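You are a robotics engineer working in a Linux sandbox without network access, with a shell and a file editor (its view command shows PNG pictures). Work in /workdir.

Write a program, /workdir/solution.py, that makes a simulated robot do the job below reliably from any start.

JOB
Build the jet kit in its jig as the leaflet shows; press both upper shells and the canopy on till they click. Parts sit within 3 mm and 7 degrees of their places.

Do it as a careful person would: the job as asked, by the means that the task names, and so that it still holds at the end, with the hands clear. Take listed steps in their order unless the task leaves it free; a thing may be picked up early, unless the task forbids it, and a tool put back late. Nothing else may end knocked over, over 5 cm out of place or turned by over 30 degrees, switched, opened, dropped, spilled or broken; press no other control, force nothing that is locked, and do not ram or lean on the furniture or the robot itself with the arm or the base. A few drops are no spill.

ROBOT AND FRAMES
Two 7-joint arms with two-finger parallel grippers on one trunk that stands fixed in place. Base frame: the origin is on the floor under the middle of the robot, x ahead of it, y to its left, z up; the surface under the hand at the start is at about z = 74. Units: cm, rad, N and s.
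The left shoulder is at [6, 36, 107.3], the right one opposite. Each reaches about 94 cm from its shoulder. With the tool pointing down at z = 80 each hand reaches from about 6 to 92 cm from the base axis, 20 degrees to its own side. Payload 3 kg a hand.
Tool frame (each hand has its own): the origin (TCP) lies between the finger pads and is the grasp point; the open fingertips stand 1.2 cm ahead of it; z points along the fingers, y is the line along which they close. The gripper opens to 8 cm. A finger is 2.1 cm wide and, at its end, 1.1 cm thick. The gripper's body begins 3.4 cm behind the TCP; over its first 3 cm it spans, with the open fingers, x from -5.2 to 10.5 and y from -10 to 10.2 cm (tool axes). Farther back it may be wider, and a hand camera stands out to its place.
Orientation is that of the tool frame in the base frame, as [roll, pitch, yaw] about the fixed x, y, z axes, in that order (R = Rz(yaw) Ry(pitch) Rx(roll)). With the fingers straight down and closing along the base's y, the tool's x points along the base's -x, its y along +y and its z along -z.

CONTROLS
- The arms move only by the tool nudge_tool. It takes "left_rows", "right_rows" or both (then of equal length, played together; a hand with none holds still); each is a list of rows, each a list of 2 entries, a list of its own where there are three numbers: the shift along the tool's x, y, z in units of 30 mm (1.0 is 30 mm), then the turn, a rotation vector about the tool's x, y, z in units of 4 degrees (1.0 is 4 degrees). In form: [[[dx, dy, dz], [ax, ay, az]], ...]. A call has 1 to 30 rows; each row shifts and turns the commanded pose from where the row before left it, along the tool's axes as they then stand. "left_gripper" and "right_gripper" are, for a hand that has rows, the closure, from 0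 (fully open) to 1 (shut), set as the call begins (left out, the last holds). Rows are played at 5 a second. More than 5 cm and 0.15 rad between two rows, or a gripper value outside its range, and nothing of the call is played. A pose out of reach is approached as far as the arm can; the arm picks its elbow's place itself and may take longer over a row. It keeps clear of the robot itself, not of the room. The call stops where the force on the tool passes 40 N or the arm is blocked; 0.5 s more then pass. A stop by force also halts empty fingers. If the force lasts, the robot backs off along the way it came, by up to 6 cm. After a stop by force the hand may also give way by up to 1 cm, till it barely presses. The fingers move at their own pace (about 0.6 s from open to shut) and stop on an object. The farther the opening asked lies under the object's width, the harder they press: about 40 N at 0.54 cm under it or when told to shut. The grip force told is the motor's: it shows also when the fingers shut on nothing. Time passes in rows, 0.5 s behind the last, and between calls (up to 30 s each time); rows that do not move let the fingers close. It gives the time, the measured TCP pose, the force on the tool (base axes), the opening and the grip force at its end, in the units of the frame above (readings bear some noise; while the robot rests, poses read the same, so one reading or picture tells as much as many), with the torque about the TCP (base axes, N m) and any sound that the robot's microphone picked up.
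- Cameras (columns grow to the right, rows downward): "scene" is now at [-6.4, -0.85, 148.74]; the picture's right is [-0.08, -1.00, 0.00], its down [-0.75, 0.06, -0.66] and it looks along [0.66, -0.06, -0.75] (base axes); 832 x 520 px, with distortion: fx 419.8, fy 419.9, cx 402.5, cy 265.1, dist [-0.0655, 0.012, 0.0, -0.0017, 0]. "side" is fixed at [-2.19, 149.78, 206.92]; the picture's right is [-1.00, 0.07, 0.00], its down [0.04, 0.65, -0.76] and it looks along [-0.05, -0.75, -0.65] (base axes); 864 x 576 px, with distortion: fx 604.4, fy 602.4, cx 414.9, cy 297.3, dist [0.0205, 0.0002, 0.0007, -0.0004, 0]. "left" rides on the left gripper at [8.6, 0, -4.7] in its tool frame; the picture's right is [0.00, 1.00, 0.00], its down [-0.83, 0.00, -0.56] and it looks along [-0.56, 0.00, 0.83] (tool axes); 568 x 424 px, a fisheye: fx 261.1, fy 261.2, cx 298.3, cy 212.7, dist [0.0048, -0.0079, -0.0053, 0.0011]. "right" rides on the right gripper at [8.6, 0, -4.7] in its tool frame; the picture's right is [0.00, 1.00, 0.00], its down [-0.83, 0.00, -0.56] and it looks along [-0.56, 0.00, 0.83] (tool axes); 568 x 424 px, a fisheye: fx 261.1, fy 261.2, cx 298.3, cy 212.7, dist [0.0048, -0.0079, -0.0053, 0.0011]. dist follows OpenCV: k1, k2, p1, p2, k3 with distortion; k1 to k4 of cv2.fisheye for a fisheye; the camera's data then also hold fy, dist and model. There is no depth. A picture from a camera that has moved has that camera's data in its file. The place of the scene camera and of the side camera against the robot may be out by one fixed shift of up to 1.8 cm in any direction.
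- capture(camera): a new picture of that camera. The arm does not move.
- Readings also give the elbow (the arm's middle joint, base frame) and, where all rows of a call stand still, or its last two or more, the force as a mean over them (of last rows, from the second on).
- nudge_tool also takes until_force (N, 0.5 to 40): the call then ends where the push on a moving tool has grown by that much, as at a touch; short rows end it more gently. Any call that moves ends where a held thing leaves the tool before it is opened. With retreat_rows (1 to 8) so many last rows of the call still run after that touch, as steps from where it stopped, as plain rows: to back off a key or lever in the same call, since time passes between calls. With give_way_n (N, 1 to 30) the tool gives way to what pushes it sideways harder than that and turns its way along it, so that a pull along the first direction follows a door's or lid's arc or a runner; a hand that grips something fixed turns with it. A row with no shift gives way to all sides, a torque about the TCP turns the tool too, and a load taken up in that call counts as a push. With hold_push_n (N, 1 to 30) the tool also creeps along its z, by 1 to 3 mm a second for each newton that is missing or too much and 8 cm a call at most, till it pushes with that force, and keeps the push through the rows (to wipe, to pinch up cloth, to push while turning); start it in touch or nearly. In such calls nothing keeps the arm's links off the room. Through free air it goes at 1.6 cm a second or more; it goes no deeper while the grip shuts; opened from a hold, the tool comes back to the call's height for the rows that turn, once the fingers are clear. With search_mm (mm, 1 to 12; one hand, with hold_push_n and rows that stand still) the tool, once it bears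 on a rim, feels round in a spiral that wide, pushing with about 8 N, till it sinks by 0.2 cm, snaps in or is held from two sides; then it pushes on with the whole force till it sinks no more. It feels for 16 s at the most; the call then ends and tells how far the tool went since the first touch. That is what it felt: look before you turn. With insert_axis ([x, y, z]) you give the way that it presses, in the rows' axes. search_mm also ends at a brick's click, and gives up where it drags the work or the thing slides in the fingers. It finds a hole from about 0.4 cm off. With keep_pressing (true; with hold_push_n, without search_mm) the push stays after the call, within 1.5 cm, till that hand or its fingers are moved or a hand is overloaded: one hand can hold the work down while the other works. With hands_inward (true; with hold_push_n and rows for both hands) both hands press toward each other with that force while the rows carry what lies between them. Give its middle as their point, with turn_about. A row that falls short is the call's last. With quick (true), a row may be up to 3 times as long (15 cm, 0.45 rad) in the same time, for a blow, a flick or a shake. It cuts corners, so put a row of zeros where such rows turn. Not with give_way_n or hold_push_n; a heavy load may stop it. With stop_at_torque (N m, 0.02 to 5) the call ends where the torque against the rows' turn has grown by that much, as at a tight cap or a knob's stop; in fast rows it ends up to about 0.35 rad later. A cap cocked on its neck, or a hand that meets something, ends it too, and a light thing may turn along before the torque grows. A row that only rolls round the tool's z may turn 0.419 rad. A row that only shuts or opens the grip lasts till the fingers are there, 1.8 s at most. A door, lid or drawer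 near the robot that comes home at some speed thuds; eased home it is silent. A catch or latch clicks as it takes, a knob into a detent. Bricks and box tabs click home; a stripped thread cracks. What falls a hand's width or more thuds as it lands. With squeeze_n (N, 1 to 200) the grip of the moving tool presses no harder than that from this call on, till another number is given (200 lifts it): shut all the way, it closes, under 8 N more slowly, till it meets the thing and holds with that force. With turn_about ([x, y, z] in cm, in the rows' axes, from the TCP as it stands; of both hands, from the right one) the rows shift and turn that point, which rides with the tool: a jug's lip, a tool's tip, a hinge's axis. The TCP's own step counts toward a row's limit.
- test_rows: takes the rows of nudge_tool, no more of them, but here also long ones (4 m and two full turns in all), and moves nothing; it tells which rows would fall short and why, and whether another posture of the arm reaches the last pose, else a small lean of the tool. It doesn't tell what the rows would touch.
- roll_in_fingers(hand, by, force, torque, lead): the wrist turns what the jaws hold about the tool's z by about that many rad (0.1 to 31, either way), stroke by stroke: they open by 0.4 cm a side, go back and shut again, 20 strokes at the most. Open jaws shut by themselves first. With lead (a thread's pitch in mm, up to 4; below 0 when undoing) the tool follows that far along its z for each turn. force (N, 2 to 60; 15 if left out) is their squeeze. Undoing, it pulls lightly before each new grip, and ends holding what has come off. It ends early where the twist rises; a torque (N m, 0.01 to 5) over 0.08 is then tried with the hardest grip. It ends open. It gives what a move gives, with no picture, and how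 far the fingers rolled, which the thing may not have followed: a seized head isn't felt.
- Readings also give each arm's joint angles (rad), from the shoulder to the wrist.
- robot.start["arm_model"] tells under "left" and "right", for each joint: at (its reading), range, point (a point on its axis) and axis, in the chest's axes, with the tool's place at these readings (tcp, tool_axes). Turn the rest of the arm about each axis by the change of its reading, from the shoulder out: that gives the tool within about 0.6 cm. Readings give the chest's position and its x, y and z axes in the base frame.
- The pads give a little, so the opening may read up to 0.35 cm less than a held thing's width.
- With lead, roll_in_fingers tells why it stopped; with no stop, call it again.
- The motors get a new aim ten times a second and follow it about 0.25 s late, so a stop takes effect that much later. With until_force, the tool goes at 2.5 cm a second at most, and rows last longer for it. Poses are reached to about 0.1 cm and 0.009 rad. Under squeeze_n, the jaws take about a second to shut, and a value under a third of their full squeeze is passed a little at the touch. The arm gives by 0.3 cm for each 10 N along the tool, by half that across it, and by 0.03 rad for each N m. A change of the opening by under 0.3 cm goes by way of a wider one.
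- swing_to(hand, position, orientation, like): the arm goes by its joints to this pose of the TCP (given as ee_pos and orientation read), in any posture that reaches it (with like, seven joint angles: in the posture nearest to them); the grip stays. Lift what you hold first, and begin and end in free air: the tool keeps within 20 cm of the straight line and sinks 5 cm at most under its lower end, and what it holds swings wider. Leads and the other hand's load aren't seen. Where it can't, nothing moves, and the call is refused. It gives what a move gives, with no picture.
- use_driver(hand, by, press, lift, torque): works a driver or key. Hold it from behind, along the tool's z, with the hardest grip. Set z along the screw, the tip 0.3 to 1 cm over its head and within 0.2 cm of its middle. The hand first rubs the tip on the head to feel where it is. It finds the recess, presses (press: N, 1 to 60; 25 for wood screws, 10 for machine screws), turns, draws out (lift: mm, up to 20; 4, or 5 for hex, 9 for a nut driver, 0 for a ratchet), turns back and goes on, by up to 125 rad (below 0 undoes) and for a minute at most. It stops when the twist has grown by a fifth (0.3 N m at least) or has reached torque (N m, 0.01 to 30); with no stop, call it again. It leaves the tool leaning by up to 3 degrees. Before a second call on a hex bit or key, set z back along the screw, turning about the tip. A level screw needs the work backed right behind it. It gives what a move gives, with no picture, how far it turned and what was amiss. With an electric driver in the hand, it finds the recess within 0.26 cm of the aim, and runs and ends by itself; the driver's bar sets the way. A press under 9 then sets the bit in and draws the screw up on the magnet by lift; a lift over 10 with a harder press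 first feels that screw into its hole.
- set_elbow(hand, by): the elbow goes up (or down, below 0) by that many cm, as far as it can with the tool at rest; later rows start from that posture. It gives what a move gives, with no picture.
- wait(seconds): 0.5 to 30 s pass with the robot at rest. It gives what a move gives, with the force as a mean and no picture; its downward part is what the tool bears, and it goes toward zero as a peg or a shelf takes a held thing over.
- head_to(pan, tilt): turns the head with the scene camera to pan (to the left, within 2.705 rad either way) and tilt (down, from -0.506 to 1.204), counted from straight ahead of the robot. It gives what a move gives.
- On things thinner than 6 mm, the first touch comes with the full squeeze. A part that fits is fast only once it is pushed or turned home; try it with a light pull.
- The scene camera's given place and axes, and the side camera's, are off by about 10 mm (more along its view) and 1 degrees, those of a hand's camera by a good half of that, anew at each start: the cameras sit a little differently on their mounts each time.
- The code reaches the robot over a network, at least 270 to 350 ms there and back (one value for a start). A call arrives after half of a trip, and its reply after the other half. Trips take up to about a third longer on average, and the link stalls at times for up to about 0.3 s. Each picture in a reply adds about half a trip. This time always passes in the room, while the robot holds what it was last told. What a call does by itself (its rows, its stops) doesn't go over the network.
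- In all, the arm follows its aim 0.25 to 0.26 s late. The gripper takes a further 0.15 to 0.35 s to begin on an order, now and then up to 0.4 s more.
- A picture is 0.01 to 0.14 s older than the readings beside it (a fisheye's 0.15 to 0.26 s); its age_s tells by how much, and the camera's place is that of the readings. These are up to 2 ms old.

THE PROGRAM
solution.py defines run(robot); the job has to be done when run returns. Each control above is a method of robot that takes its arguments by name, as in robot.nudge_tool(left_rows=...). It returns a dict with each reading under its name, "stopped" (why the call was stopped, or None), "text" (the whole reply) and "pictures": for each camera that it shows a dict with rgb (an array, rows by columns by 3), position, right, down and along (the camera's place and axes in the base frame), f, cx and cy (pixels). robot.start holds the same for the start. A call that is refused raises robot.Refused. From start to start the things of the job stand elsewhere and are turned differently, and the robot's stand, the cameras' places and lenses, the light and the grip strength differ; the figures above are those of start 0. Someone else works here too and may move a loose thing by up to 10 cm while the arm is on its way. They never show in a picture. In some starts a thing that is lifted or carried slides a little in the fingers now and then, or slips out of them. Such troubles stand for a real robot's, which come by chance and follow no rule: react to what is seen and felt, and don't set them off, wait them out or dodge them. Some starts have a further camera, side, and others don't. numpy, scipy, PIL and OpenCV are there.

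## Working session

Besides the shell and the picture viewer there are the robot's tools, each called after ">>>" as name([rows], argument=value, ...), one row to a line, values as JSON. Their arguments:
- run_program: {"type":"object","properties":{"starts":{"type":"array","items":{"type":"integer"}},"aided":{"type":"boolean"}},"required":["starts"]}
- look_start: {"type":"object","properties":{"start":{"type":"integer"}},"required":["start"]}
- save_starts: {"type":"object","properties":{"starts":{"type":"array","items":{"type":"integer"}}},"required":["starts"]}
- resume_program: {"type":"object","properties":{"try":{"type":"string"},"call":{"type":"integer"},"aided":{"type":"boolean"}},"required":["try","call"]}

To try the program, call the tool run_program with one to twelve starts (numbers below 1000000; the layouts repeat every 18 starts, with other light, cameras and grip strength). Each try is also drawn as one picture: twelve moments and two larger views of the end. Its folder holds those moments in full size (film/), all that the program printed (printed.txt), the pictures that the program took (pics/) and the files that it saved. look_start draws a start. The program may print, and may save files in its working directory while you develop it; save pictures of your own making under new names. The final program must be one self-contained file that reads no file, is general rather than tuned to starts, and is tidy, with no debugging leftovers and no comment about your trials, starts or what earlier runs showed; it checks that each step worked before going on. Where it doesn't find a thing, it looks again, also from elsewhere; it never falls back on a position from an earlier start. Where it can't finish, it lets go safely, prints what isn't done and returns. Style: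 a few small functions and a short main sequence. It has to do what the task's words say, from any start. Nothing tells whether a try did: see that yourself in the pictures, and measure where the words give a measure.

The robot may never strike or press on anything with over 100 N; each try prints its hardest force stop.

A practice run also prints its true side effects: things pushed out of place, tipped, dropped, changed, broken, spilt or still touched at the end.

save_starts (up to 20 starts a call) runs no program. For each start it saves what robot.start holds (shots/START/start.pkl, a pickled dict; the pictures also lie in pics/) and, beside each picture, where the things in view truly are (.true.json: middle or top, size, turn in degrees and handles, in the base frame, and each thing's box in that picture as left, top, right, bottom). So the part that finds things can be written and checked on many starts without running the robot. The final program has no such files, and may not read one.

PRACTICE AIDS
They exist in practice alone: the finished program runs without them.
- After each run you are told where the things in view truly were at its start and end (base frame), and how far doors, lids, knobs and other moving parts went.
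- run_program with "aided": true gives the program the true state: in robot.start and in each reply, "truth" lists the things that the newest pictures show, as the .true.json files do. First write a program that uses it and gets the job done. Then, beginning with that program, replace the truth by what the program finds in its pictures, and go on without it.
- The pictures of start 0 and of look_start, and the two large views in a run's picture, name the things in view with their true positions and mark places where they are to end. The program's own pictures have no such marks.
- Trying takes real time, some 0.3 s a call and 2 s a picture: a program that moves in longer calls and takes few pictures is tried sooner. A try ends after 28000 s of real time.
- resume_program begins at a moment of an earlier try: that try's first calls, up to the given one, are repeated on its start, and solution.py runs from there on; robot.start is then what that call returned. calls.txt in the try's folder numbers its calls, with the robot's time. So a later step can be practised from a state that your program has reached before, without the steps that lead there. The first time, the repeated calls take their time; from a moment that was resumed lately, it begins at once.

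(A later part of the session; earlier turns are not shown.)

>>> run_program(starts=[167,168,169,170,171,172,173,175])

```text
start 167: the program ran to its end; ended at 2202 s after 1067 calls; force stops 0; side effects: none; picture: runs/043_start167/film.png
truly, at the start (base frame, cm): nose ballast middle [75.4, 8.3, 75.7], turned -8.0 degrees; cockpit tub middle [54.8, 34.3, 76.0], turned -99.0 degrees; ejection seat middle [58.4, -23.3, 76.5], turned -68.0 degrees; ejection seat middle [44.0, -8.0, 76.5], turned 66.0 degrees; air intake middle [62.5, 20.2, 76.1], turned 179.0 degrees; jet engine middle [49.5, -6.2, 76.0], turned -180.0 degrees; exhaust nozzle middle [48.0, -24.1, 76.1], turned 18.0 degrees; port kit wing middle [67.8, -26.0, 76.7], turned -90.0 degrees; tail fin middle [47.5, -36.9, 77.9], turned -90.0 degrees; air intake middle [46.7, 6.3, 76.1], turned 125.0 degrees; jet engine middle [49.5, -16.0, 76.0], turned -180.0 degrees; exhaust nozzle middle [48.0, -29.9, 76.1], turned 18.0 degrees; starboard kit wing middle [66.7, -36.0, 76.7], turned -90.0 degrees; tail fin middle [52.3, -36.9, 77.9], turned -90.0 degrees; spar carrier middle [74.0, 29.8, 76.2], turned 107.0 degrees; tailplane middle [72.0, 47.6, 74.9], turned 49.0 degrees
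truly, at the end (base frame, cm): nose ballast middle [60.6, 13.7, 78.3], turned -90.0 degrees; cockpit tub middle [60.6, 9.1, 78.6], turned -90.0 degrees; ejection seat middle [60.5, 7.6, 79.5], turned -90.0 degrees; ejection seat middle [60.5, 10.4, 79.5], turned -90.0 degrees; air intake middle [63.7, 7.5, 78.7], turned -90.0 degrees; jet engine middle [62.4, -5.8, 78.6], turned 180.0 degrees; exhaust nozzle middle [62.4, -15.2, 78.7], turned 1.0 degrees; port kit wing middle [50.6, -1.3, 78.4], turned -90.0 degrees; tail fin middle [58.1, -11.1, 83.3], turned -90.0 degrees; air intake middle [57.5, 7.5, 78.7], turned -90.0 degrees; jet engine middle [59.0, -5.8, 78.6], turned 1.0 degrees; exhaust nozzle middle [59.0, -15.2, 78.7], turned 0.0 degrees; starboard kit wing middle [70.7, -1.4, 78.4], turned -91.0 degrees; tail fin middle [63.3, -11.1, 83.3], turned -90.0 degrees; spar carrier middle [60.6, -0.3, 78.8], turned 90.0 degrees; tailplane middle [60.6, -13.0, 78.5], turned -90.0 degrees
Trying again, as the fin does not go in.
The jet is built.

start 168: the program ran to its end; ended at 1165 s after 535 calls; force stops 0; side effects: none; picture: runs/043_start168/film.png
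truly, at the start (base frame, cm): nose ballast middle [48.6, 4.5, 75.7], turned 144.0 degrees; cockpit tub middle [53.0, 10.8, 76.0], turned 6.0 degrees; ejection seat middle [46.0, -17.0, 75.5], turned -64.0 degrees; ejection seat middle [46.1, 31.4, 74.7], turned -163.0 degrees; air intake middle [72.1, 25.9, 76.1], turned -75.0 degrees; jet engine middle [54.5, -1.2, 76.0], turned 180.0 degrees; exhaust nozzle middle [53.0, -19.1, 76.1], turned 18.0 degrees; port kit wing middle [72.8, -21.0, 76.7], turned -90.0 degrees; tail fin middle [52.5, -32.0, 77.9], turned -90.0 degrees; air intake middle [81.7, 49.9, 74.7], turned -32.0 degrees; jet engine middle [54.5, -11.0, 76.0], turned 180.0 degrees; exhaust nozzle middle [53.0, -24.9, 76.1], turned 18.0 degrees; starboard kit wing middle [71.7, -31.0, 76.7], turned -90.0 degrees; tail fin middle [57.3, -32.0, 77.9], turned -90.0 degrees; spar carrier middle [80.2, 33.1, 76.2], turned -85.0 degrees; tailplane middle [69.4, 50.8, 75.1], turned -165.0 degrees
truly, at the end (base frame, cm): nose ballast middle [65.4, 18.5, 78.3], turned 90.0 degrees; cockpit tub middle [65.5, 13.9, 78.6], turned -90.0 degrees; ejection seat middle [65.5, 15.2, 79.5], turned -90.0 degrees; ejection seat middle [65.5, 12.4, 79.5], turned -90.0 degrees; air intake middle [68.5, 12.3, 78.7], turned -90.0 degrees; jet engine middle [54.5, -1.2, 76.0], turned 180.0 degrees; exhaust nozzle middle [53.0, -19.1, 76.1], turned 18.0 degrees; port kit wing middle [72.8, -21.0, 76.7], turned -90.0 degrees; tail fin middle [52.5, -32.0, 77.9], turned -90.0 degrees; air intake middle [53.4, 10.9, 75.7], turned -32.0 degrees; jet engine middle [54.5, -11.0, 76.0], turned 180.0 degrees; exhaust nozzle middle [53.0, -24.9, 76.1], turned 18.0 degrees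; starboard kit wing middle [71.7, -31.0, 76.7], turned -90.0 degrees; tail fin middle [57.3, -32.0, 77.9], turned -90.0 degrees; spar carrier middle [80.2, 33.1, 76.2], turned -85.0 degrees; tailplane middle [69.4, 50.8, 75.1], turned -165.0 degrees
Trying again, as the right hand did not get through.
Trying again, as the right hand did not get through.
Trying again, as the right hand did not get through.
Trying again, as the right hand did not get through.
Trying again, as the right hand did not get through.
Trying again, as the right hand did not get through.
Trying again, as the right hand did not get through.
Trying again, as the right hand did not get through.
Trying again, as the right hand did not get through.
Trying again, as the right hand did not get through.
Trying again, as the right hand did not get through.
Trying again, as the right hand did not get through.
Trying again, as the right hand did not get through.
Trying again, as the right hand did not get through.
Trying again, as the right hand did not get through.
Stopped, as the intake could not be fitted. Not fitted: intake, engine, engine, tailplane, spar, front shell, rear shell, fin, fin, canopy, nozzle, nozzle, nose cone, starboard wing, port wing.

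start 169: the program ran to its end; ended at 2076 s after 1032 calls; force stops 0; side effects: none; picture: runs/043_start169/film.png
truly, at the start (base frame, cm): nose ballast middle [62.0, 3.2, 75.7], turned -10.0 degrees; cockpit tub middle [38.0, 35.9, 75.9], turned 25.0 degrees; ejection seat middle [66.5, 5.6, 76.5], turned 36.0 degrees; ejection seat middle [36.3, -21.4, 75.5], turned 116.0 degrees; air intake middle [46.3, 35.1, 76.1], turned 8.0 degrees; jet engine middle [44.5, -11.2, 76.0], turned 180.0 degrees; exhaust nozzle middle [43.0, -29.1, 76.1], turned 18.0 degrees; port kit wing middle [62.8, -31.0, 76.7], turned -90.0 degrees; tail fin middle [42.5, -42.0, 77.9], turned -90.0 degrees; air intake middle [36.7, 0.5, 75.1], turned 85.0 degrees; jet engine middle [44.5, -21.0, 76.0], turned 180.0 degrees; exhaust nozzle middle [43.0, -34.9, 76.1], turned 18.0 degrees; starboard kit wing middle [61.7, -41.0, 76.7], turned -90.0 degrees; tail fin middle [47.3, -42.0, 77.9], turned -90.0 degrees; spar carrier middle [62.7, 22.0, 76.2], turned -90.0 degrees; tailplane middle [61.7, 32.0, 75.9], turned -90.0 degrees
truly, at the end (base frame, cm): nose ballast middle [55.6, 8.7, 78.3], turned -90.0 degrees; cockpit tub middle [55.6, 4.1, 78.6], turned -90.0 degrees; ejection seat middle [55.6, 5.4, 79.5], turned -90.0 degrees; ejection seat middle [55.6, 2.6, 79.5], turned -89.0 degrees; air intake middle [58.7, 2.4, 78.7], turned -90.0 degrees; jet engine middle [57.3, -10.9, 78.6], turned 0.0 degrees; exhaust nozzle middle [57.4, -20.2, 78.7], turned 5.0 degrees; port kit wing middle [45.6, -6.4, 78.4], turned -90.0 degrees; tail fin middle [53.2, -16.2, 83.3], turned -89.0 degrees; air intake middle [52.5, 2.4, 78.7], turned -90.0 degrees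; jet engine middle [53.9, -10.9, 78.6], turned 1.0 degrees; exhaust nozzle middle [54.0, -20.2, 78.7], turned 0.0 degrees; starboard kit wing middle [65.7, -6.4, 78.4], turned -90.0 degrees; tail fin middle [58.3, -16.1, 83.3], turned -89.0 degrees; spar carrier middle [55.7, -5.3, 78.8], turned -90.0 degrees; tailplane middle [55.7, -18.1, 78.5], turned -90.0 degrees
The jet is built.

start 170: the program ran to its end; ended at 2184 s after 1098 calls; force stops 0; side effects: none; picture: runs/043_start170/film.png
truly, at the start (base frame, cm): nose ballast middle [58.8, 6.2, 75.7], turned 8.0 degrees; cockpit tub middle [51.4, 10.1, 76.0], turned 82.0 degrees; ejection seat middle [61.8, 30.2, 76.5], turned -5.0 degrees; ejection seat middle [59.8, -27.0, 76.5], turned 131.0 degrees; air intake middle [72.7, 24.2, 76.1], turned 115.0 degrees; jet engine middle [54.5, -1.2, 76.0], turned -180.0 degrees; exhaust nozzle middle [53.0, -19.1, 76.1], turned 18.0 degrees; port kit wing middle [72.8, -21.0, 76.7], turned -90.0 degrees; tail fin middle [52.5, -31.9, 77.9], turned -90.0 degrees; air intake middle [78.9, 17.9, 76.1], turned 25.0 degrees; jet engine middle [54.5, -11.0, 76.0], turned -180.0 degrees; exhaust nozzle middle [53.0, -24.9, 76.1], turned 18.0 degrees; starboard kit wing middle [71.7, -31.0, 76.7], turned -90.0 degrees; tail fin middle [57.3, -31.9, 77.9], turned -90.0 degrees; spar carrier middle [72.7, 32.0, 76.2], turned -90.0 degrees; tailplane middle [51.2, 45.6, 75.9], turned 180.0 degrees
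truly, at the end (base frame, cm): nose ballast middle [65.7, 18.9, 78.3], turned -90.0 degrees; cockpit tub middle [65.7, 14.3, 78.6], turned -90.0 degrees; ejection seat middle [65.7, 15.5, 79.5], turned -90.0 degrees; ejection seat middle [65.7, 12.7, 79.5], turned -90.0 degrees; air intake middle [62.7, 12.6, 78.7], turned -90.0 degrees; jet engine middle [67.4, -0.7, 78.6], turned 180.0 degrees; exhaust nozzle middle [67.5, -10.0, 78.7], turned 1.0 degrees; port kit wing middle [55.7, 3.8, 78.4], turned -90.0 degrees; tail fin middle [63.2, -6.0, 83.3], turned -89.0 degrees; air intake middle [68.8, 12.6, 78.7], turned -90.0 degrees; jet engine middle [64.0, -0.7, 78.6], turned 179.0 degrees; exhaust nozzle middle [64.1, -10.0, 78.7], turned 0.0 degrees; starboard kit wing middle [75.8, 3.7, 78.4], turned -91.0 degrees; tail fin middle [68.4, -5.9, 83.3], turned -89.0 degrees; spar carrier middle [65.8, 4.9, 78.8], turned -90.0 degrees; tailplane middle [65.8, -7.9, 78.5], turned -90.0 degrees
Trying again, as the ballast does not go in.
The jet is built.

start 171: the program ran to its end; ended at 134 s after 76 calls; force stops 0; side effects: none; picture: runs/043_start171/film.png
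truly, at the start (base frame, cm): nose ballast middle [69.0, 22.9, 75.7], turned -145.0 degrees; cockpit tub middle [65.8, 2.1, 76.0], turned -170.0 degrees; ejection seat middle [78.9, 17.2, 76.5], turned 28.0 degrees; ejection seat middle [63.2, -2.5, 76.5], turned -141.0 degrees; air intake middle [73.5, 40.0, 74.7], turned -10.0 degrees; jet engine middle [64.5, -11.2, 76.0], turned -180.0 degrees; exhaust nozzle middle [63.0, -29.1, 76.1], turned 18.0 degrees; port kit wing middle [82.8, -31.0, 76.7], turned -90.0 degrees; tail fin middle [62.5, -41.9, 77.9], turned -90.0 degrees; air intake middle [83.0, 12.7, 76.1], turned 77.0 degrees; jet engine middle [64.5, -21.0, 76.0], turned -180.0 degrees; exhaust nozzle middle [63.0, -34.9, 76.1], turned 18.0 degrees; starboard kit wing middle [81.7, -41.0, 76.7], turned -90.0 degrees; tail fin middle [67.3, -41.9, 77.9], turned -90.0 degrees; spar carrier middle [82.7, 22.0, 76.2], turned -90.0 degrees; tailplane middle [89.1, 39.1, 75.4], turned 39.0 degrees
truly, at the end (base frame, cm): nose ballast middle [69.0, 22.9, 75.7], turned -145.0 degrees; cockpit tub middle [65.8, 2.1, 76.0], turned -170.0 degrees; ejection seat middle [78.9, 17.2, 76.5], turned 28.0 degrees; ejection seat middle [63.2, -2.5, 76.5], turned -141.0 degrees; air intake middle [73.5, 40.0, 74.7], turned -10.0 degrees; jet engine middle [64.5, -11.2, 76.0], turned -180.0 degrees; exhaust nozzle middle [63.0, -29.1, 76.1], turned 18.0 degrees; port kit wing middle [82.8, -31.0, 76.7], turned -90.0 degrees; tail fin middle [62.5, -41.9, 77.9], turned -90.0 degrees; air intake middle [83.0, 12.7, 76.1], turned 77.0 degrees; jet engine middle [64.5, -21.0, 76.0], turned -180.0 degrees; exhaust nozzle middle [63.0, -34.9, 76.1], turned 18.0 degrees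; starboard kit wing middle [81.7, -41.0, 76.7], turned -90.0 degrees; tail fin middle [67.3, -41.9, 77.9], turned -90.0 degrees; spar carrier middle [82.7, 22.0, 76.2], turned -90.0 degrees; tailplane middle [89.1, 39.1, 75.4], turned 39.0 degrees
Trying again, as the left camera does not agree with the mat's grid.
Trying again, as the left camera does not agree with the mat's grid.
Trying again, as the left camera does not agree with the mat's grid.
Stopped, as the bench could not be made out. Not fitted: tub, ballast, seat, seat, intake, intake, engine, engine, tailplane, spar, front shell, rear shell, fin, fin, canopy, nozzle, nozzle, nose cone, starboard wing, port wing.

start 172: the program ran to its end; ended at 1921 s after 941 calls; force stops 0; side effects: none; picture: runs/043_start172/film.png
truly, at the start (base frame, cm): nose ballast middle [30.7, -8.2, 75.7], turned -143.0 degrees; cockpit tub middle [26.4, 13.0, 75.0], turned -90.0 degrees; ejection seat middle [38.4, 32.1, 76.5], turned -107.0 degrees; ejection seat middle [47.6, -13.3, 76.5], turned -91.0 degrees; air intake middle [55.0, 19.6, 76.1], turned 2.0 degrees; jet engine middle [34.5, -1.2, 76.0], turned 180.0 degrees; exhaust nozzle middle [33.0, -19.1, 76.1], turned 18.0 degrees; port kit wing middle [52.8, -21.0, 76.7], turned -90.0 degrees; tail fin middle [32.5, -32.0, 77.9], turned -90.0 degrees; air intake middle [36.4, 11.1, 76.1], turned 130.0 degrees; jet engine middle [34.5, -11.0, 76.0], turned 180.0 degrees; exhaust nozzle middle [33.0, -24.9, 76.1], turned 18.0 degrees; starboard kit wing middle [51.7, -31.0, 76.7], turned -90.0 degrees; tail fin middle [37.3, -32.0, 77.9], turned -90.0 degrees; spar carrier middle [53.3, 33.1, 76.2], turned -104.0 degrees; tailplane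 middle [51.7, 42.0, 75.9], turned -90.0 degrees
truly, at the end (base frame, cm): nose ballast middle [45.6, 18.6, 78.3], turned -90.0 degrees; cockpit tub middle [45.6, 14.0, 78.6], turned -90.0 degrees; ejection seat middle [45.6, 15.3, 79.5], turned -90.0 degrees; ejection seat middle [45.6, 12.5, 79.5], turned -90.0 degrees; air intake middle [48.7, 12.4, 78.7], turned -90.0 degrees; jet engine middle [47.3, -1.0, 78.6], turned 1.0 degrees; exhaust nozzle middle [47.3, -10.2, 78.7], turned 3.0 degrees; port kit wing middle [35.6, 3.7, 78.4], turned -90.0 degrees; tail fin middle [42.9, -6.1, 83.3], turned -90.0 degrees; air intake middle [42.5, 12.4, 78.7], turned -90.0 degrees; jet engine middle [43.9, -1.0, 78.6], turned 179.0 degrees; exhaust nozzle middle [43.9, -10.2, 78.7], turned 179.0 degrees; starboard kit wing middle [55.6, 3.4, 78.4], turned -91.0 degrees; tail fin middle [48.1, -6.2, 83.3], turned -90.0 degrees; spar carrier middle [45.6, 4.7, 78.8], turned 89.0 degrees; tailplane middle [45.6, -8.1, 78.5], turned -90.0 degrees
The jet is built.

start 173: the program ran to its end; ended at 1935 s after 935 calls; force stops 0; side effects: none; picture: runs/043_start173/film.png
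truly, at the start (base frame, cm): nose ballast middle [64.4, 15.5, 75.7], turned -9.0 degrees; cockpit tub middle [47.1, 27.8, 75.7], turned -55.0 degrees; ejection seat middle [71.6, -23.2, 76.5], turned 21.0 degrees; ejection seat middle [46.0, -6.6, 75.5], turned -56.0 degrees; air intake middle [64.0, 39.4, 75.1], turned 164.0 degrees; jet engine middle [54.5, -11.2, 76.0], turned -180.0 degrees; exhaust nozzle middle [53.0, -29.1, 76.1], turned 18.0 degrees; port kit wing middle [72.8, -31.0, 76.7], turned -90.0 degrees; tail fin middle [52.5, -41.9, 77.9], turned -90.0 degrees; air intake middle [79.4, 21.5, 76.1], turned 77.0 degrees; jet engine middle [54.5, -21.0, 76.0], turned -180.0 degrees; exhaust nozzle middle [53.0, -34.9, 76.1], turned 18.0 degrees; starboard kit wing middle [71.7, -41.0, 76.7], turned -90.0 degrees; tail fin middle [57.3, -41.9, 77.9], turned -90.0 degrees; spar carrier middle [66.4, 28.4, 76.2], turned -177.0 degrees; tailplane middle [79.5, 33.4, 75.9], turned 54.0 degrees
truly, at the end (base frame, cm): nose ballast middle [65.7, 8.7, 78.3], turned 90.0 degrees; cockpit tub middle [65.6, 4.1, 78.6], turned -90.0 degrees; ejection seat middle [65.6, 2.5, 79.5], turned -90.0 degrees; ejection seat middle [65.6, 5.3, 79.5], turned -90.0 degrees; air intake middle [62.6, 2.4, 78.7], turned -90.0 degrees; jet engine middle [67.3, -10.9, 78.6], turned 0.0 degrees; exhaust nozzle middle [67.4, -20.2, 78.7], turned 179.0 degrees; port kit wing middle [55.6, -6.3, 78.4], turned -90.0 degrees; tail fin middle [63.0, -16.1, 83.3], turned -90.0 degrees; air intake middle [68.7, 2.4, 78.7], turned -90.0 degrees; jet engine middle [64.1, -10.9, 78.6], turned 152.0 degrees; exhaust nozzle middle [64.0, -20.2, 78.7], turned 0.0 degrees; starboard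 kit wing middle [75.7, -6.5, 78.4], turned -91.0 degrees; tail fin middle [68.3, -16.1, 83.3], turned -90.0 degrees; spar carrier middle [65.7, -5.3, 78.8], turned 89.0 degrees; tailplane middle [65.7, -18.0, 78.5], turned -90.0 degrees
The jet is built.

start 175: the program ran to its end; ended at 2003 s after 967 calls; force stops 0; side effects: none; picture: runs/043_start175/film.png
truly, at the start (base frame, cm): nose ballast middle [31.4, 0.2, 75.7], turned 9.0 degrees; cockpit tub middle [29.3, 16.7, 76.0], turned 165.0 degrees; ejection seat middle [27.4, -0.1, 75.5], turned -78.0 degrees; ejection seat middle [58.4, 33.3, 76.5], turned -170.0 degrees; air intake middle [52.4, 30.3, 76.1], turned 2.0 degrees; jet engine middle [34.5, 3.8, 76.0], turned -180.0 degrees; exhaust nozzle middle [33.0, -14.1, 76.1], turned 18.0 degrees; port kit wing middle [52.8, -16.0, 76.7], turned -90.0 degrees; tail fin middle [32.5, -26.9, 77.9], turned -90.0 degrees; air intake middle [46.0, 42.6, 76.1], turned 107.0 degrees; jet engine middle [34.5, -6.0, 76.0], turned -180.0 degrees; exhaust nozzle middle [33.0, -19.9, 76.1], turned 18.0 degrees; starboard kit wing middle [51.7, -26.0, 76.7], turned -90.0 degrees; tail fin middle [37.3, -26.9, 77.9], turned -90.0 degrees; spar carrier middle [52.7, 37.0, 76.2], turned -90.0 degrees; tailplane middle [51.6, 55.8, 75.1], turned 1.0 degrees
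truly, at the end (base frame, cm): nose ballast middle [45.5, 23.7, 78.3], turned 90.0 degrees; cockpit tub middle [45.5, 19.1, 78.6], turned -90.0 degrees; ejection seat middle [45.5, 17.6, 79.5], turned -90.0 degrees; ejection seat middle [45.5, 20.4, 79.5], turned -90.0 degrees; air intake middle [48.6, 17.4, 78.7], turned -90.0 degrees; jet engine middle [47.3, 4.1, 78.6], turned 7.0 degrees; exhaust nozzle middle [47.3, -5.2, 78.7], turned 178.0 degrees; port kit wing middle [35.5, 8.6, 78.4], turned -90.0 degrees; tail fin middle [43.0, -1.2, 83.3], turned -90.0 degrees; air intake middle [42.4, 17.5, 78.7], turned -90.0 degrees; jet engine middle [43.8, 4.1, 78.6], turned 176.0 degrees; exhaust nozzle middle [43.9, -5.2, 78.7], turned 179.0 degrees; starboard kit wing middle [55.6, 8.6, 78.4], turned -90.0 degrees; tail fin middle [48.2, -1.1, 83.3], turned -89.0 degrees; spar carrier middle [45.6, 9.7, 78.8], turned -90.0 degrees; tailplane middle [45.6, -3.1, 78.5], turned -90.0 degrees
The jet is built.
```

```bash
cd /workdir; ./lg 043_start168 | sed -n '/--- 5 /,$p' | head -70 | cut -c1-220; cat src/c_pic.py
```

```text
266 --- 5 intake
272 via intake left w2.3 tcp[-1.   -0.98  1.13] lean1/1 c12.2 from[-38.7  16.   -0.3]
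284 gap intake -0.18 (-1.4 0.4 1.0) [0.02 -0.01 0.00|0.2 -0.1 -0.1]
285 held intake 1.00 0.55 0.50 [0.09 -0.04 0.01|-0.3 -0.1 -0.2]
301 plan right w4.5 tcp[-0.44 -1.07  2.62] lean29/60 c6.1 from[  0.3 -12.4   0.7]
305 SHORT of reach, approached as far as the arm can: row 2 (row 2: the arm is stretched; short by 2.3 cm and 0.122 rad)
306 SHORT t of reach, approached as far as the arm can: row 2 (row 2: the arm is stretched; short by 1.1 cm and 0.0 rad)
306 !! Trying again, as the right hand did not get through.
316 plan right w4.5 tcp[-0.44 -1.07  2.62] lean29/60 c7.6 from[  0.2 -12.3   0.7]
320 SHORT of reach, approached as far as the arm can: row 1 (row 1: the arm is stretched; short by 0.8 cm and 0.035 rad)
321 SHORT t of reach, approached as far as the arm can: row 3 (row 3: the arm is stretched; short by 4.1 cm and 0.0 rad)
321 !! Trying again, as the right hand did not get through.
331 plan right w4.5 tcp[-0.44 -1.07  2.62] lean29/60 c9.1 from[  0.3 -12.3   0.7]
335 SHORT of reach, approached as far as the arm can: row 2 (row 2: the arm is stretched; short by 1.7 cm and 0.087 rad)
336 SHORT t of reach, approached as far as the arm can: row 3 (row 3: the arm is stretched; short by 3.2 cm and 0.0 rad)
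336 !! Trying again, as the right hand did not get through.
346 plan right w4.5 tcp[-0.44 -1.07  2.62] lean29/60 c10.6 from[  0.3 -12.3   0.7]
350 SHORT of reach, approached as far as the arm can: row 1 (row 1: the arm is stretched; short by 0.8 cm and 0.035 rad)
351 SHORT t of reach, approached as far as the arm can: row 2 (row 2: the arm is stretched; short by 3.1 cm and 0.0 rad)
351 !! Trying again, as the right hand did not get through.
361 plan right w4.5 tcp[-0.44 -1.07  2.62] lean29/60 c12.1 from[  0.3 -12.3   0.7]
365 SHORT of reach, approached as far as the arm can: row 1 (row 1: the arm is stretched; short by 0.9 cm and 0.052 rad)
366 SHORT t of reach, approached as far as the arm can: row 2 (row 2: the arm is stretched; short by 1.0 cm and 0.0 rad)
366 !! Trying again, as the right hand did not get through.
376 plan right w4.5 tcp[-0.44 -1.07  2.62] lean29/60 c13.6 from[  0.3 -12.3   0.7]
380 SHORT  of reach, approached as far as the arm can: row 1 (row 1: the arm is stretched; short by 2.5 cm and 0.14 rad)
381 SHORT t of reach, approached as far as the arm can: row 3 (row 3: the arm is stretched; short by 3.8 cm and 0.0 rad)
381 !! Trying again, as the right hand did not get through.
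391 plan right w4.5 tcp[-0.44 -1.07  2.62] lean29/60 c15.2 from[  0.3 -12.3   0.7]
395 SHORT of reach, approached as far as the arm can: row 2 (row 2: the arm is stretched; short by 1.7 cm and 0.087 rad)
396 SHORT t of reach, approached as far as the arm can: row 3 (row 3: the arm is stretched; short by 2.2 cm and 0.0 rad)
396 !! Trying again, as the right hand did not get through.
406 plan right w4.5 tcp[-0.44 -1.07  2.62] lean29/60 c16.6 from[  0.2 -12.3   0.7]
410 SHORT of reach, approached as far as the arm can: row 2 (row 2: the arm is stretched; short by 1.7 cm and 0.087 rad)
411 SHORT t of reach, approached as far as the arm can: row 4 (row 4: the arm is stretched; short by 3.4 cm and 0.0 rad)
411 !! Trying again, as the right hand did not get through.
421 plan right w4.5 tcp[-0.44 -1.07  2.62] lean29/60 c18.2 from[  0.3 -12.3   0.7]
425 SHORT of reach, approached as far as the arm can: row 2 (row 2: the arm is stretched; short by 2.5 cm and 0.122 rad)
426 SHORT t of reach, approached as far as the arm can: row 3 (row 3: the arm is stretched; short by 3.2 cm and 0.0 rad)
426 !! Trying again, as the right hand did not get through.
436 plan right w4.5 tcp[-0.44 -1.07  2.62] lean29/60 c19.6 from[  0.3 -12.3   0.7]
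440 SHORT of reach, approached as far as the arm can: row 2 (row 2: the arm is stretched; short by 0.8 cm and 0.035 rad)
441 SHORT t of reach, approached as far as the arm can: row 2 (row 2: the arm is stretched; short by 1.2 cm and 0.0 rad)
441 !! Trying again, as the right hand did not get through.
451 plan right w4.5 tcp[-0.44 -1.07  2.62] lean29/60 c21.1 from[  0.3 -12.3   0.7]
455 SHORT of reach, approached as far as the arm can: row 1 (row 1: the arm is stretched; short by 0.8 cm and 0.035 rad)
456 SHORT t of reach, approached as far as the arm can: row 2 (row 2: the arm is stretched; short by 2.0 cm and 0.0 rad)
456 !! Trying again, as the right hand did not get through.
466 plan right w4.5 tcp[-0.44 -1.07  2.62] lean29/60 c22.6 from[  0.3 -12.3   0.7]
470 SHORT of reach, approached as far as the arm can: row 3 (row 3: the arm is stretched; short by 1.7 cm and 0.087 rad)
471 SHORT t of reach, approached as far as the arm can: row 3 (row 3: the arm is stretched; short by 1.3 cm and 0.0 rad)
471 !! Trying again, as the right hand did not get through.
481 plan right w4.5 tcp[-0.44 -1.07  2.62] lean29/60 c24.1 from[  0.3 -12.3   0.7]
485 SHORT of reach, approached as far as the arm can: row 1 (row 1: the arm is stretched; short by 0.8 cm and 0.052 rad)
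486 SHORT t of reach, approached as far as the arm can: row 3 (row 3: the arm is stretched; short by 1.1 cm and 0.0 rad)
486 !! Trying again, as the right hand did not get through.
496 plan right w4.5 tcp[-0.44 -1.07  2.62] lean29/60 c25.6 from[  0.2 -12.3   0.7]
500 SHORT of reach, approached as far as the arm can: row 1 (row 1: the arm is stretched; short by 0.8 cm and 0.035 rad)
501 SHORT t of reach, approached as far as the arm can: row 2 (row 2: the arm is stretched; short by 1.0 cm and 0.0 rad)
501 !! Trying again, as the right hand did not get through.
511 plan right w4.5 tcp[-0.44 -1.07  2.62] lean29/60 c27.1 from[  0.3 -12.3   0.7]
515 SHORT of reach, approached as far as the arm can: row 1 (row 1: the arm is stretched; short by 0.8 cm and 0.052 rad)
516 SHORT t of reach, approached as far as the arm can: row 3 (row 3: the arm is stretched; short by 4.3 cm and 0.0 rad)
516 !! Trying again, as the right hand did not get through.
520 !! Stopped, as the intake could not be fitted. Not fitted: intake, engine, engine, tailplane, spar, front shell, rear she
520 end rss444 pics112 cpu125 real806


# ---------------------------------------------------------------- pictures

MAT_CORNERS = np.array([(-37.0, -17.0), (47.0, 17.0)])
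MAT_THICKNESS = 1.0
TABLE_CORNERS = np.array([(-61.0, -20.8), (70.5, 40.0)])
GRID_CROSSING = np.array([1.0, .99])
GRID_PITCH = np.array([1.9905, 1.978])
GRID_HEIGHT = 0.045
FINGER = np.array([((-1.05, inner, back), (1.05, outer, front)) for front, back, inner, outer in
                   ((1.25, .3, 0, 1.12), (.3, -.6, 0, 1.4), (-.6, -1.4, .05, 1.9), (-1.4, -3.4, .7, 2.7))])
TONE_LOW, TONE_STEP, TONE_COUNT = np.array([2.5, -.8, -.95]), np.array([.1, .015, .015]), (36, 100, 94)


def given_camera(shot):
    axes = np.column_stack([shot["right"], shot["down"], shot["along"]])
    return pose(shot["position"], Rotation.from_matrix(axes).as_matrix())


class Picture:
    """A picture and the camera that took it; a hand camera sits where its arm's calibration says."""

    tone_rows = None

    def __init__(self, shot, arm=None):
        self.rgb, self.arm, self.given = shot["rgb"], arm, given_camera(shot)
        self.focal, self.centre = np.array([shot["f"], shot.get("fy", shot["f"])]), np.array([shot["cx"], shot["cy"]])
        self.dist, self.fisheye = np.array(shot.get("dist", [0] * 5), float), shot.get("model") == "fisheye"
        if arm:
            self.tool, self.gap = self.given @ inv(arm.given_mount), arm.gap

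    @property
    def camera(self):
        return self.tool @ self.arm.mount if self.arm else self.given

    @property
    def eye(self):
        return self.camera[:3, 3]

    def project(self, points):
        local, k = moved(inv(self.camera), points), self.dist
        across = np.hypot(local[..., 0], local[..., 1]) + 1e-9
        angle = np.arctan2(across, local[..., 2])
        if self.fisheye:
            radius = angle * np.polyval([k[3], k[2], k[1], k[0], 1], angle ** 2)
        else:
            radius = np.tan(np.minimum(angle, 1.0))
            radius = radius * np.polyval([k[4], k[1], k[0], 1], radius ** 2)
        return (self.centre + self.focal * local[..., :2] * (radius / across)[..., None]).astype(np.float32)

    def sample(self, image, pixels):
        flat = pixels.reshape(len(pixels), -1, 2).astype(np.float32)
        return cv2.remap(image, flat, None, cv2.INTER_LINEAR).reshape(pixels.shape[:-1] + image.shape[2:])

    def plan_view(self, frame, xs, ys, z=0.0):
        """The picture as it lies on a level of a frame, indexed by x and y, and where it shows that level."""
        points = moved(frame, lattice(xs, ys, [z])[:, :, 0])
        pixels = self.project(points)
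        return self.sample(self.rgb, pixels).astype(np.float32), self.shows(pixels)

    def shows(self, pixels):
        return self.sample(self.open_view, pixels) == 255

    @cached_property
    def open_view(self):
        """The pixels that show the room rather than the gripper or the rim of the lens."""
        mask = np.full(self.rgb.shape[:2], 255, np.uint8)
        if self.arm:
            mask[norm(lattice(*map(np.arange, mask.shape)) - self.centre[::-1], axis=-1) > self.focal[0]] = 0
            palm = self.project(moved(self.tool, [(2.2, y, -3.3) for y in np.linspace(-10, 10, 11)]))
            cv2.fillPoly(mask, [np.int32([(0, palm[0, 1]), *palm, (999, palm[-1, 1]), (999, 999), (0, 999)])], 0)
            for pixels in self.project(moved(self.tool, box_corners(finger_boxes(self.gap, self.gap)) * (.8, 1, 1))):
                cv2.fillConvexPoly(mask, cv2.convexHull(pixels.round().astype(np.int32)), 0)
        return cv2.erode(mask, np.ones((5, 5), np.uint8), borderValue=0)

    @cached_property
    def plain(self):
        """The picture with the mat's thin grid lines taken out."""
        opened = cv2.morphologyEx(self.rgb, cv2.MORPH_OPEN, cv2.getStructuringElement(cv2.MORPH_ELLIPSE, (5, 5)))
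        on_mat = cv2.erode(is_mat(opened).astype(np.uint8), np.ones((3, 3), np.uint8))
        return np.where(on_mat[..., None] > 0, opened, self.rgb)

    def tones(self, mat):
        """Each pixel's row in the table of tones, under the standard light."""
        if self.tone_rows is None:
            red, green, blue = np.moveaxis(np.log(cv2.blur(self.plain, (2, 2)) + np.float32(2)) + lighting(self, mat), -1, 0)
            steps = (np.dstack([(red + green + blue) / 3, red - green, blue - green]) - TONE_LOW) / TONE_STEP
            self.tone_rows = np.ravel_multi_index(steps.round().astype(int).T, TONE_COUNT, mode="clip").T.astype(np.int32)
        return self.tone_rows


@cache
def odds_table():
    """For each tone and paint, from 0 to 255: how much better that paint explains it than bare ground or chance."""
    seen = np.float32(TONE_LOW + TONE_STEP * lattice(*map(np.arange, TONE_COUNT)).reshape(-1, 3))
    density = np.column_stack([(1 + (((seen - tone[:3]) / tone[3:]) ** 2).sum(1) / 5) ** -4 / tone[3:].prod()
                               for tone in np.float32(list(TONES.values()))])
    rivals = np.column_stack([density[:, 2:].max(1)] * 2 + [density[:, :2].max(1)] * (len(PAINTS) - 2))
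    return np.uint8(255 * density / (density + rivals / 3 + 8))


def within(corners, points, margin=0.0):
    return ((points[..., :2] > corners[0] + margin) & (points[..., :2] < corners[1] - margin)).all(-1)


def lighting(picture, mat):
    """What to add to a picture's log colours so that mat and table look as they do under a standard light."""
    eye, span = moved(inv(mat), picture.eye), np.arange(-25, 25, .7)
    spots = lattice(eye[0] + span, eye[1] + span)
    view, shown = picture.plan_view(mat, eye[0] + span, eye[1] + span, -.3)
    on_mat = shown & within(MAT_CORNERS, spots, 1) & is_mat(view)
    on_table = shown & within(TABLE_CORNERS, spots, 1) & ~within(MAT_CORNERS, spots, -1) & (spots[..., 1] < 19)
    ratios = np.vstack([(57, 88, 78) / (view[on_mat] + 2), (170, 160, 144) / (view[on_table] + 2)])
    return np.median(np.log(ratios), axis=0) if len(ratios) > 20 else np.zeros(3)


def box_corners(boxes):
    """The corners of boxes that are given by their lowest and highest ones."""
    return boxes[:, list(itertools.product((0, 1), repeat=3)), (0, 1, 2)]


def finger_boxes(closed, opened):
    """All that the fingers sweep between two openings, as boxes in the tool's frame."""
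    one = FINGER + np.array([(0, closed / 2, 0), (0, opened / 2, 0)])
    return np.concatenate([one, np.sort(one * (1, -1, 1), axis=1)])


def is_mat(rgb):
    red, green, blue = np.moveaxis(rgb.astype(np.float32), -1, 0)
    return (green > 1.2 * red + 3) & (green > .9 * blue) & (blue > 1.05 * red)


def mat_outline(pictures, guess, cell):
    """The frame of the mat, from the green in a plan view about a guessed frame."""
    xs, ys = np.arange(-75, 85, cell), np.arange(-55, 55, cell)
    green, seen = np.zeros((2, len(xs), len(ys)), np.float32)
    for picture in pictures:
        view, shown = picture.plan_view(guess, xs, ys)
        green += is_mat(cv2.blur(view, (3, 3))) & shown
        seen += shown
    mask = cv2.morphologyEx((green > .5 * seen).astype(np.uint8), cv2.MORPH_OPEN, np.ones((3, 3)))
    mask = cv2.morphologyEx(mask, cv2.MORPH_CLOSE, np.ones((int(3 / cell) | 1,) * 2))
    outlines = cv2.findContours(mask, cv2.RETR_EXTERNAL, cv2.CHAIN_APPROX_NONE)[0]
    if not outlines:
        return None
    corners = cv2.boxPoints(cv2.minAreaRect(max(outlines, key=cv2.contourArea)))[:, ::-1] * cell + (xs[0], ys[0])
    short, long = sorted(np.diff(corners[:3], axis=0), key=norm)
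    if np.abs(np.array([norm(long), norm(short)]) / np.ptp(MAT_CORNERS, axis=0) - 1).max() > .15:
        return None
    middle = pose((*corners.mean(0), 0), turn(z=np.degrees(np.arctan(long[1] / long[0]))))
    return guess @ middle @ pose((*-MAT_CORNERS.mean(0), 0))


def grid_marks(picture, mat, per_cm=16):
    """Rays (in the camera's axes) to points on the mat's grid lines, and the mat axis that each line crosses."""
    eye = moved(inv(mat), picture.eye)
    span = np.arange(-.8, .8, 1 / per_cm / eye[2]) * eye[2]
    view, shown = picture.plan_view(mat, eye[0] + span, eye[1] + span, GRID_HEIGHT)
    green, level = (is_mat(cv2.blur(view, (9, 9))) & shown).astype(np.uint8), np.log(view.mean(2) + 10)
    points, crossed = [], []
    for axis, (plain, image) in enumerate([(green.T, level.T), (green, level)]):
        plain = cv2.erode(plain, np.ones((21, 9), np.uint8), borderValue=0)[::per_cm] > 0
        image = cv2.blur(image, (1, 17))[::per_cm]
        ridge = cv2.GaussianBlur(image, (9, 1), 1) - cv2.GaussianBlur(image, (21, 1), 3)
        row, column = np.nonzero(plain & (ridge > .012) & (ridge == cv2.dilate(ridge, np.ones((1, 25)))))
        before, at, after = (ridge[row, column + k] for k in (-1, 0, 1))
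        across, along = span[column] + (before - after) / (before - 2 * at + after) / 2 / per_cm, span[row * per_cm]
        points.append(np.c_[(along, across) if axis else (across, along)] + eye[:2])
        crossed += [axis] * len(row)
    points = np.c_[np.vstack(points), np.full(len(crossed), GRID_HEIGHT)]
    return unit(moved(inv(picture.camera) @ mat, points)), np.array(crossed, int)


def grid_equations(pictures, marks, mat):
    """For all marks: where they fall across their lines, and how that varies with the mount and the mat."""
    rows = []
    for picture, (rays, axis) in zip(pictures, marks):
        camera, each = inv(mat) @ picture.camera, np.arange(len(axis))
        rays = rays @ camera[:3, :3].T
        reach = rays * ((GRID_HEIGHT - camera[2, 3]) / rays[:, 2])[:, None]
        hits, across = camera[:3, 3] + reach, np.eye(3)[axis]
        slope = across - np.outer(rays[each, axis] / rays[:, 2], UP)
        pixel = norm(reach, axis=1) * norm(slope, axis=1) / picture.focal[0]
        rows.append(np.c_[axis, hits[each, axis], pixel, slope @ camera[:3, :3], np.cross(reach, slope) @ camera[:3, :3],
                          -across[:, :2], -np.cross(hits, across)[:, 2]])
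    rows = np.vstack(rows)
    return rows[:, 0].astype(int), rows[:, 1], rows[:, 2], rows[:, 3:]


def grid_step(axis, place, pixel, slope, spread):
    """The change that brings the marks onto their nearest lines, and how many pixels they now miss them by."""
    miss = ((place / GRID_PITCH[axis] + .5) % 1 - .5) * GRID_PITCH[axis] / pixel
    weight = (1 + (miss / spread) ** 2) ** -.5
    return -np.linalg.lstsq(slope * (weight / pixel)[:, None], miss * weight, rcond=None)[0], np.median(np.abs(miss))


def calibrate(arm, pictures, mat):
    """Correct a hand camera's mount till the grid lines in all its pictures agree; gives the grid's frame."""
    marks = [grid_marks(picture, mat) for picture in pictures]
    axis, place, _, slope = (column[::5] for column in grid_equations(pictures, marks, mat))
    if len(axis) < 100:
        raise Trouble("the mat's grid cannot be seen")
    shifts = lattice(np.arange(-2, 2.1, .25), np.arange(-2, 2.1, .25), np.arange(-3, 3.1, .3)).reshape(-1, 3)
    phases = np.array([[np.exp(2j * np.pi / GRID_PITCH[k] * (place + slope[:, :3] @ shift)[axis == k]).mean()
                        for k in (0, 1)] for shift in shifts])
    best = np.abs(phases).sum(1).argmax()
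    arm.mount = arm.mount @ pose(shifts[best])
    grid = mat @ pose((*np.angle(phases[best]) / 2 / np.pi * GRID_PITCH, 0))
    for count, spread in enumerate([5, 4, 3, 2, 1.5, 1, .7, .5, .5, .5, .5]):
        if count == 7:
            marks = [grid_marks(picture, grid) for picture in pictures]
        step, miss = grid_step(*grid_equations(pictures, marks, grid), spread)
        arm.mount, grid = arm.mount @ twist(step[:6]), grid @ twist([*step[6:8], 0, 0, 0, step[8]])
    if miss > .6:
        raise Trouble(f"the {arm.side} camera does not agree with the mat's grid")
    return grid
```

```bash
cd /workdir && cat runs/043_start171/notes.txt | cut -c1-200; head -30 runs/043_start171/replies.txt | cut -c1-200; ls runs/043_start171 runs/043_start171/pics | head -80
```

```text
24 !! Trying again, as the left camera does not agree with the mat's grid.
48 !! Trying again, as the left camera does not agree with the mat's grid.
72 !! Trying again, as the left camera does not agree with the mat's grid.
76 !! Stopped, as the bench could not be made out. Not fitted: tub, ballast, seat, seat, intake, intake, engine, engine, tailplane, spar, front shell, rear shell, fin, fin, canopy, nozzle, nozzle, nos
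76 end rss151 pics30 cpu10 real111
1 2.2 nudge l 7 {} [53.34, 32.74, 119.77] [-0.38, 0.07, 0.38] [0.03, 0.04, -0.03] 8.01 | 
2 4.1 swing l 0 {} [41.95, 36.04, 137.32] [-0.1, 0.3, 0.2] [0.0, 0.02, 0.01] 8.01 | 
3 6.4 nudge r 7 {} [52.11, -28.03, 119.15] [-0.32, -0.39, 0.8] [0.03, 0.03, 0.03] 7.99 | 
4 8.3 swing r 0 {} [41.95, -36.04, 137.34] [0.6, 0.2, -0.7] [-0.04, -0.02, -0.01] 7.99 | 
5 9.8 head_ l 0 {'pan': 0, 'tilt': 0.85} [41.98, 36.03, 137.31] [0.5, 0.4, -0.5] [-0.01, -0.03, 0.03] 8.01 | 
7 14.5 nudge l 16 {'left_gripper': 0.0} [62.53, 48.27, 90.76] [0.11, 0.25, -0.26] [-0.02, 0.03, 0.0] 8.01 | 
9 17.7 nudge l 8 {'left_gripper': 0.0} [64.22, 27.77, 90.87] [-0.05, -0.75, -0.41] [-0.02, -0.03, 0.02] 8.01 | 
11 20.7 nudge l 7 {'left_gripper': 0.0} [64.92, 9.18, 90.66] [0.33, -0.34, -0.06] [0.0, -0.01, -0.06] 8.01 | 
13 24.0 nudge l 9 {'left_gripper': 0.0} [77.65, 4.29, 93.17] [0.42, 0.05, 0.23] [0.01, 0.04, 0.0] 8.01 | 
15 26.9 nudge l 7 {'left_gripper': 0.0} [74.34, 22.23, 90.82] [-0.6, -0.04, -0.2] [-0.04, 0.01, -0.04] 8.01 | 
17 29.9 nudge l 7 {'left_gripper': 0.0} [70.08, 39.02, 90.92] [-0.24, 0.17, 0.01] [0.01, 0.01, -0.03] 8.01 | 
19 32.6 nudge l 6 {'left_gripper': 0.0} [83.31, 40.61, 90.73] [0.55, -0.29, -0.11] [-0.01, -0.02, -0.01] 8.01 | 
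21 35.5 nudge l 7 {'left_gripper': 0.0} [81.64, 26.01, 90.73] [-0.3, -0.19, -0.02] [-0.02, -0.03, -0.01] 8.01 | 
23 38.5 nudge l 7 {'left_gripper': 0.0} [81.69, 12.34, 90.74] [-0.03, -0.29, 0.03] [0.0, -0.02, 0.0] 8.01 | 
25 42.5 nudge l 2 {} [81.69, 12.36, 90.76] [-0.24, 0.07, 0.23] [-0.01, 0.0, 0.0] 8.01 | 
26 46.3 nudge l 14 {} [69.14, 25.66, 113.91] [-0.23, 0.34, 0.47] [0.01, -0.03, 0.01] 8.01 | 
27 48.9 swing l 0 {} [41.98, 36.06, 137.29] [0.6, -0.4, -0.7] [-0.01, -0.01, 0.01] 8.01 | 
28 50.2 nudge r 2 {} [41.99, -35.99, 137.3] [-0.07, -0.14, -0.13] [0.0, -0.02, 0.02] 7.99 | 
29 51.6 head_ l 0 {'pan': 0, 'tilt': 0.85} [42.0, 36.03, 137.3] [0.2, 0.2, 0.6] [0.03, 0.0, 0.0] 8.01 | 
31 56.4 nudge l 16 {'left_gripper': 0.0} [62.56, 48.31, 90.81] [-0.16, -0.08, -0.73] [-0.02, 0.04, 0.02] 8.01 | 
33 59.4 nudge l 8 {'left_gripper': 0.0} [64.08, 27.85, 90.76] [-0.08, -0.44, 0.07] [0.07, 0.0, 0.0] 8.01 | 
35 62.3 nudge l 7 {'left_gripper': 0.0} [64.73, 9.13, 90.78] [-0.1, -0.49, 0.02] [0.0, 0.0, 0.0] 8.01 | 
37 65.7 nudge l 9 {'left_gripper': 0.0} [77.75, 4.21, 93.1] [0.13, -0.12, 0.39] [0.0, 0.0, 0.01] 8.01 | 
39 68.6 nudge l 7 {'left_gripper': 0.0} [74.14, 22.31, 90.75] [-0.24, 0.67, 0.2] [0.04, -0.02, 0.02] 8.01 | 
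41 71.7 nudge l 7 {'left_gripper': 0.0} [69.75, 39.12, 90.79] [-0.42, 0.34, 0.23] [-0.01, 0.01, 0.06] 8.01 | 
43 74.5 nudge l 6 {'left_gripper': 0.0} [83.27, 40.58, 90.74] [0.55, 0.19, 0.11] [0.01, -0.04, 0.02] 8.01 | 
45 77.4 nudge l 7 {'left_gripper': 0.0} [81.78, 25.9, 90.82] [-0.05, -0.63, 0.28] [-0.02, 0.01, 0.02] 8.01 | 
47 80.3 nudge l 7 {'left_gripper': 0.0} [81.69, 12.34, 90.83] [0.18, -0.65, 0.1] [0.0, 0.01, -0.01] 8.01 | 
49 84.2 nudge l 2 {} [81.69, 12.34, 90.83] [0.07, -0.07, 0.18] [0.0, 0.01, 0.02] 8.01 | 
50 87.9 nudge l 14 {} [69.25, 25.7, 113.59] [-0.47, 0.0, 0.2] [-0.01, 0.02, 0.0] 8.01 | 
runs/043_start171:
calls.txt
film
film.png
notes.txt
p0008.pkl
p0010.pkl
p0012.pkl
p0014.pkl
p0016.pkl
p0018.pkl
p0020.pkl
p0022.pkl
p0024.pkl
p0032.pkl
p0034.pkl
p0036.pkl
p0038.pkl
p0040.pkl
p0042.pkl
p0044.pkl
p0046.pkl
p0048.pkl
p0056.pkl
p0058.pkl
p0060.pkl
p0062.pkl
p0064.pkl
p0066.pkl
p0068.pkl
p0070.pkl
p0072.pkl
pics
printed.txt
replies.txt
solution.py

runs/043_start171/pics:
000_left.json
000_left.png
000_right.json
000_right.png
000_scene.json
000_scene.png
000_side.json
000_side.png
007_scene.json
007_scene.png
009_left.json
009_left.png
012_left.json
012_left.png
014_left.json
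014_left.png
017_left.json
017_left.png
019_left.json
019_left.png
022_left.json
022_left.png
024_left.json
024_left.png
027_left.json
027_left.png
029_left.json
029_left.png
037_scene.json
037_scene.png
039_left.json
039_left.png
042_left.json
042_left.png
044_left.json
044_left.png
047_left.json
047_left.png
049_left.json
049_left.png
052_left.json
052_left.png
```

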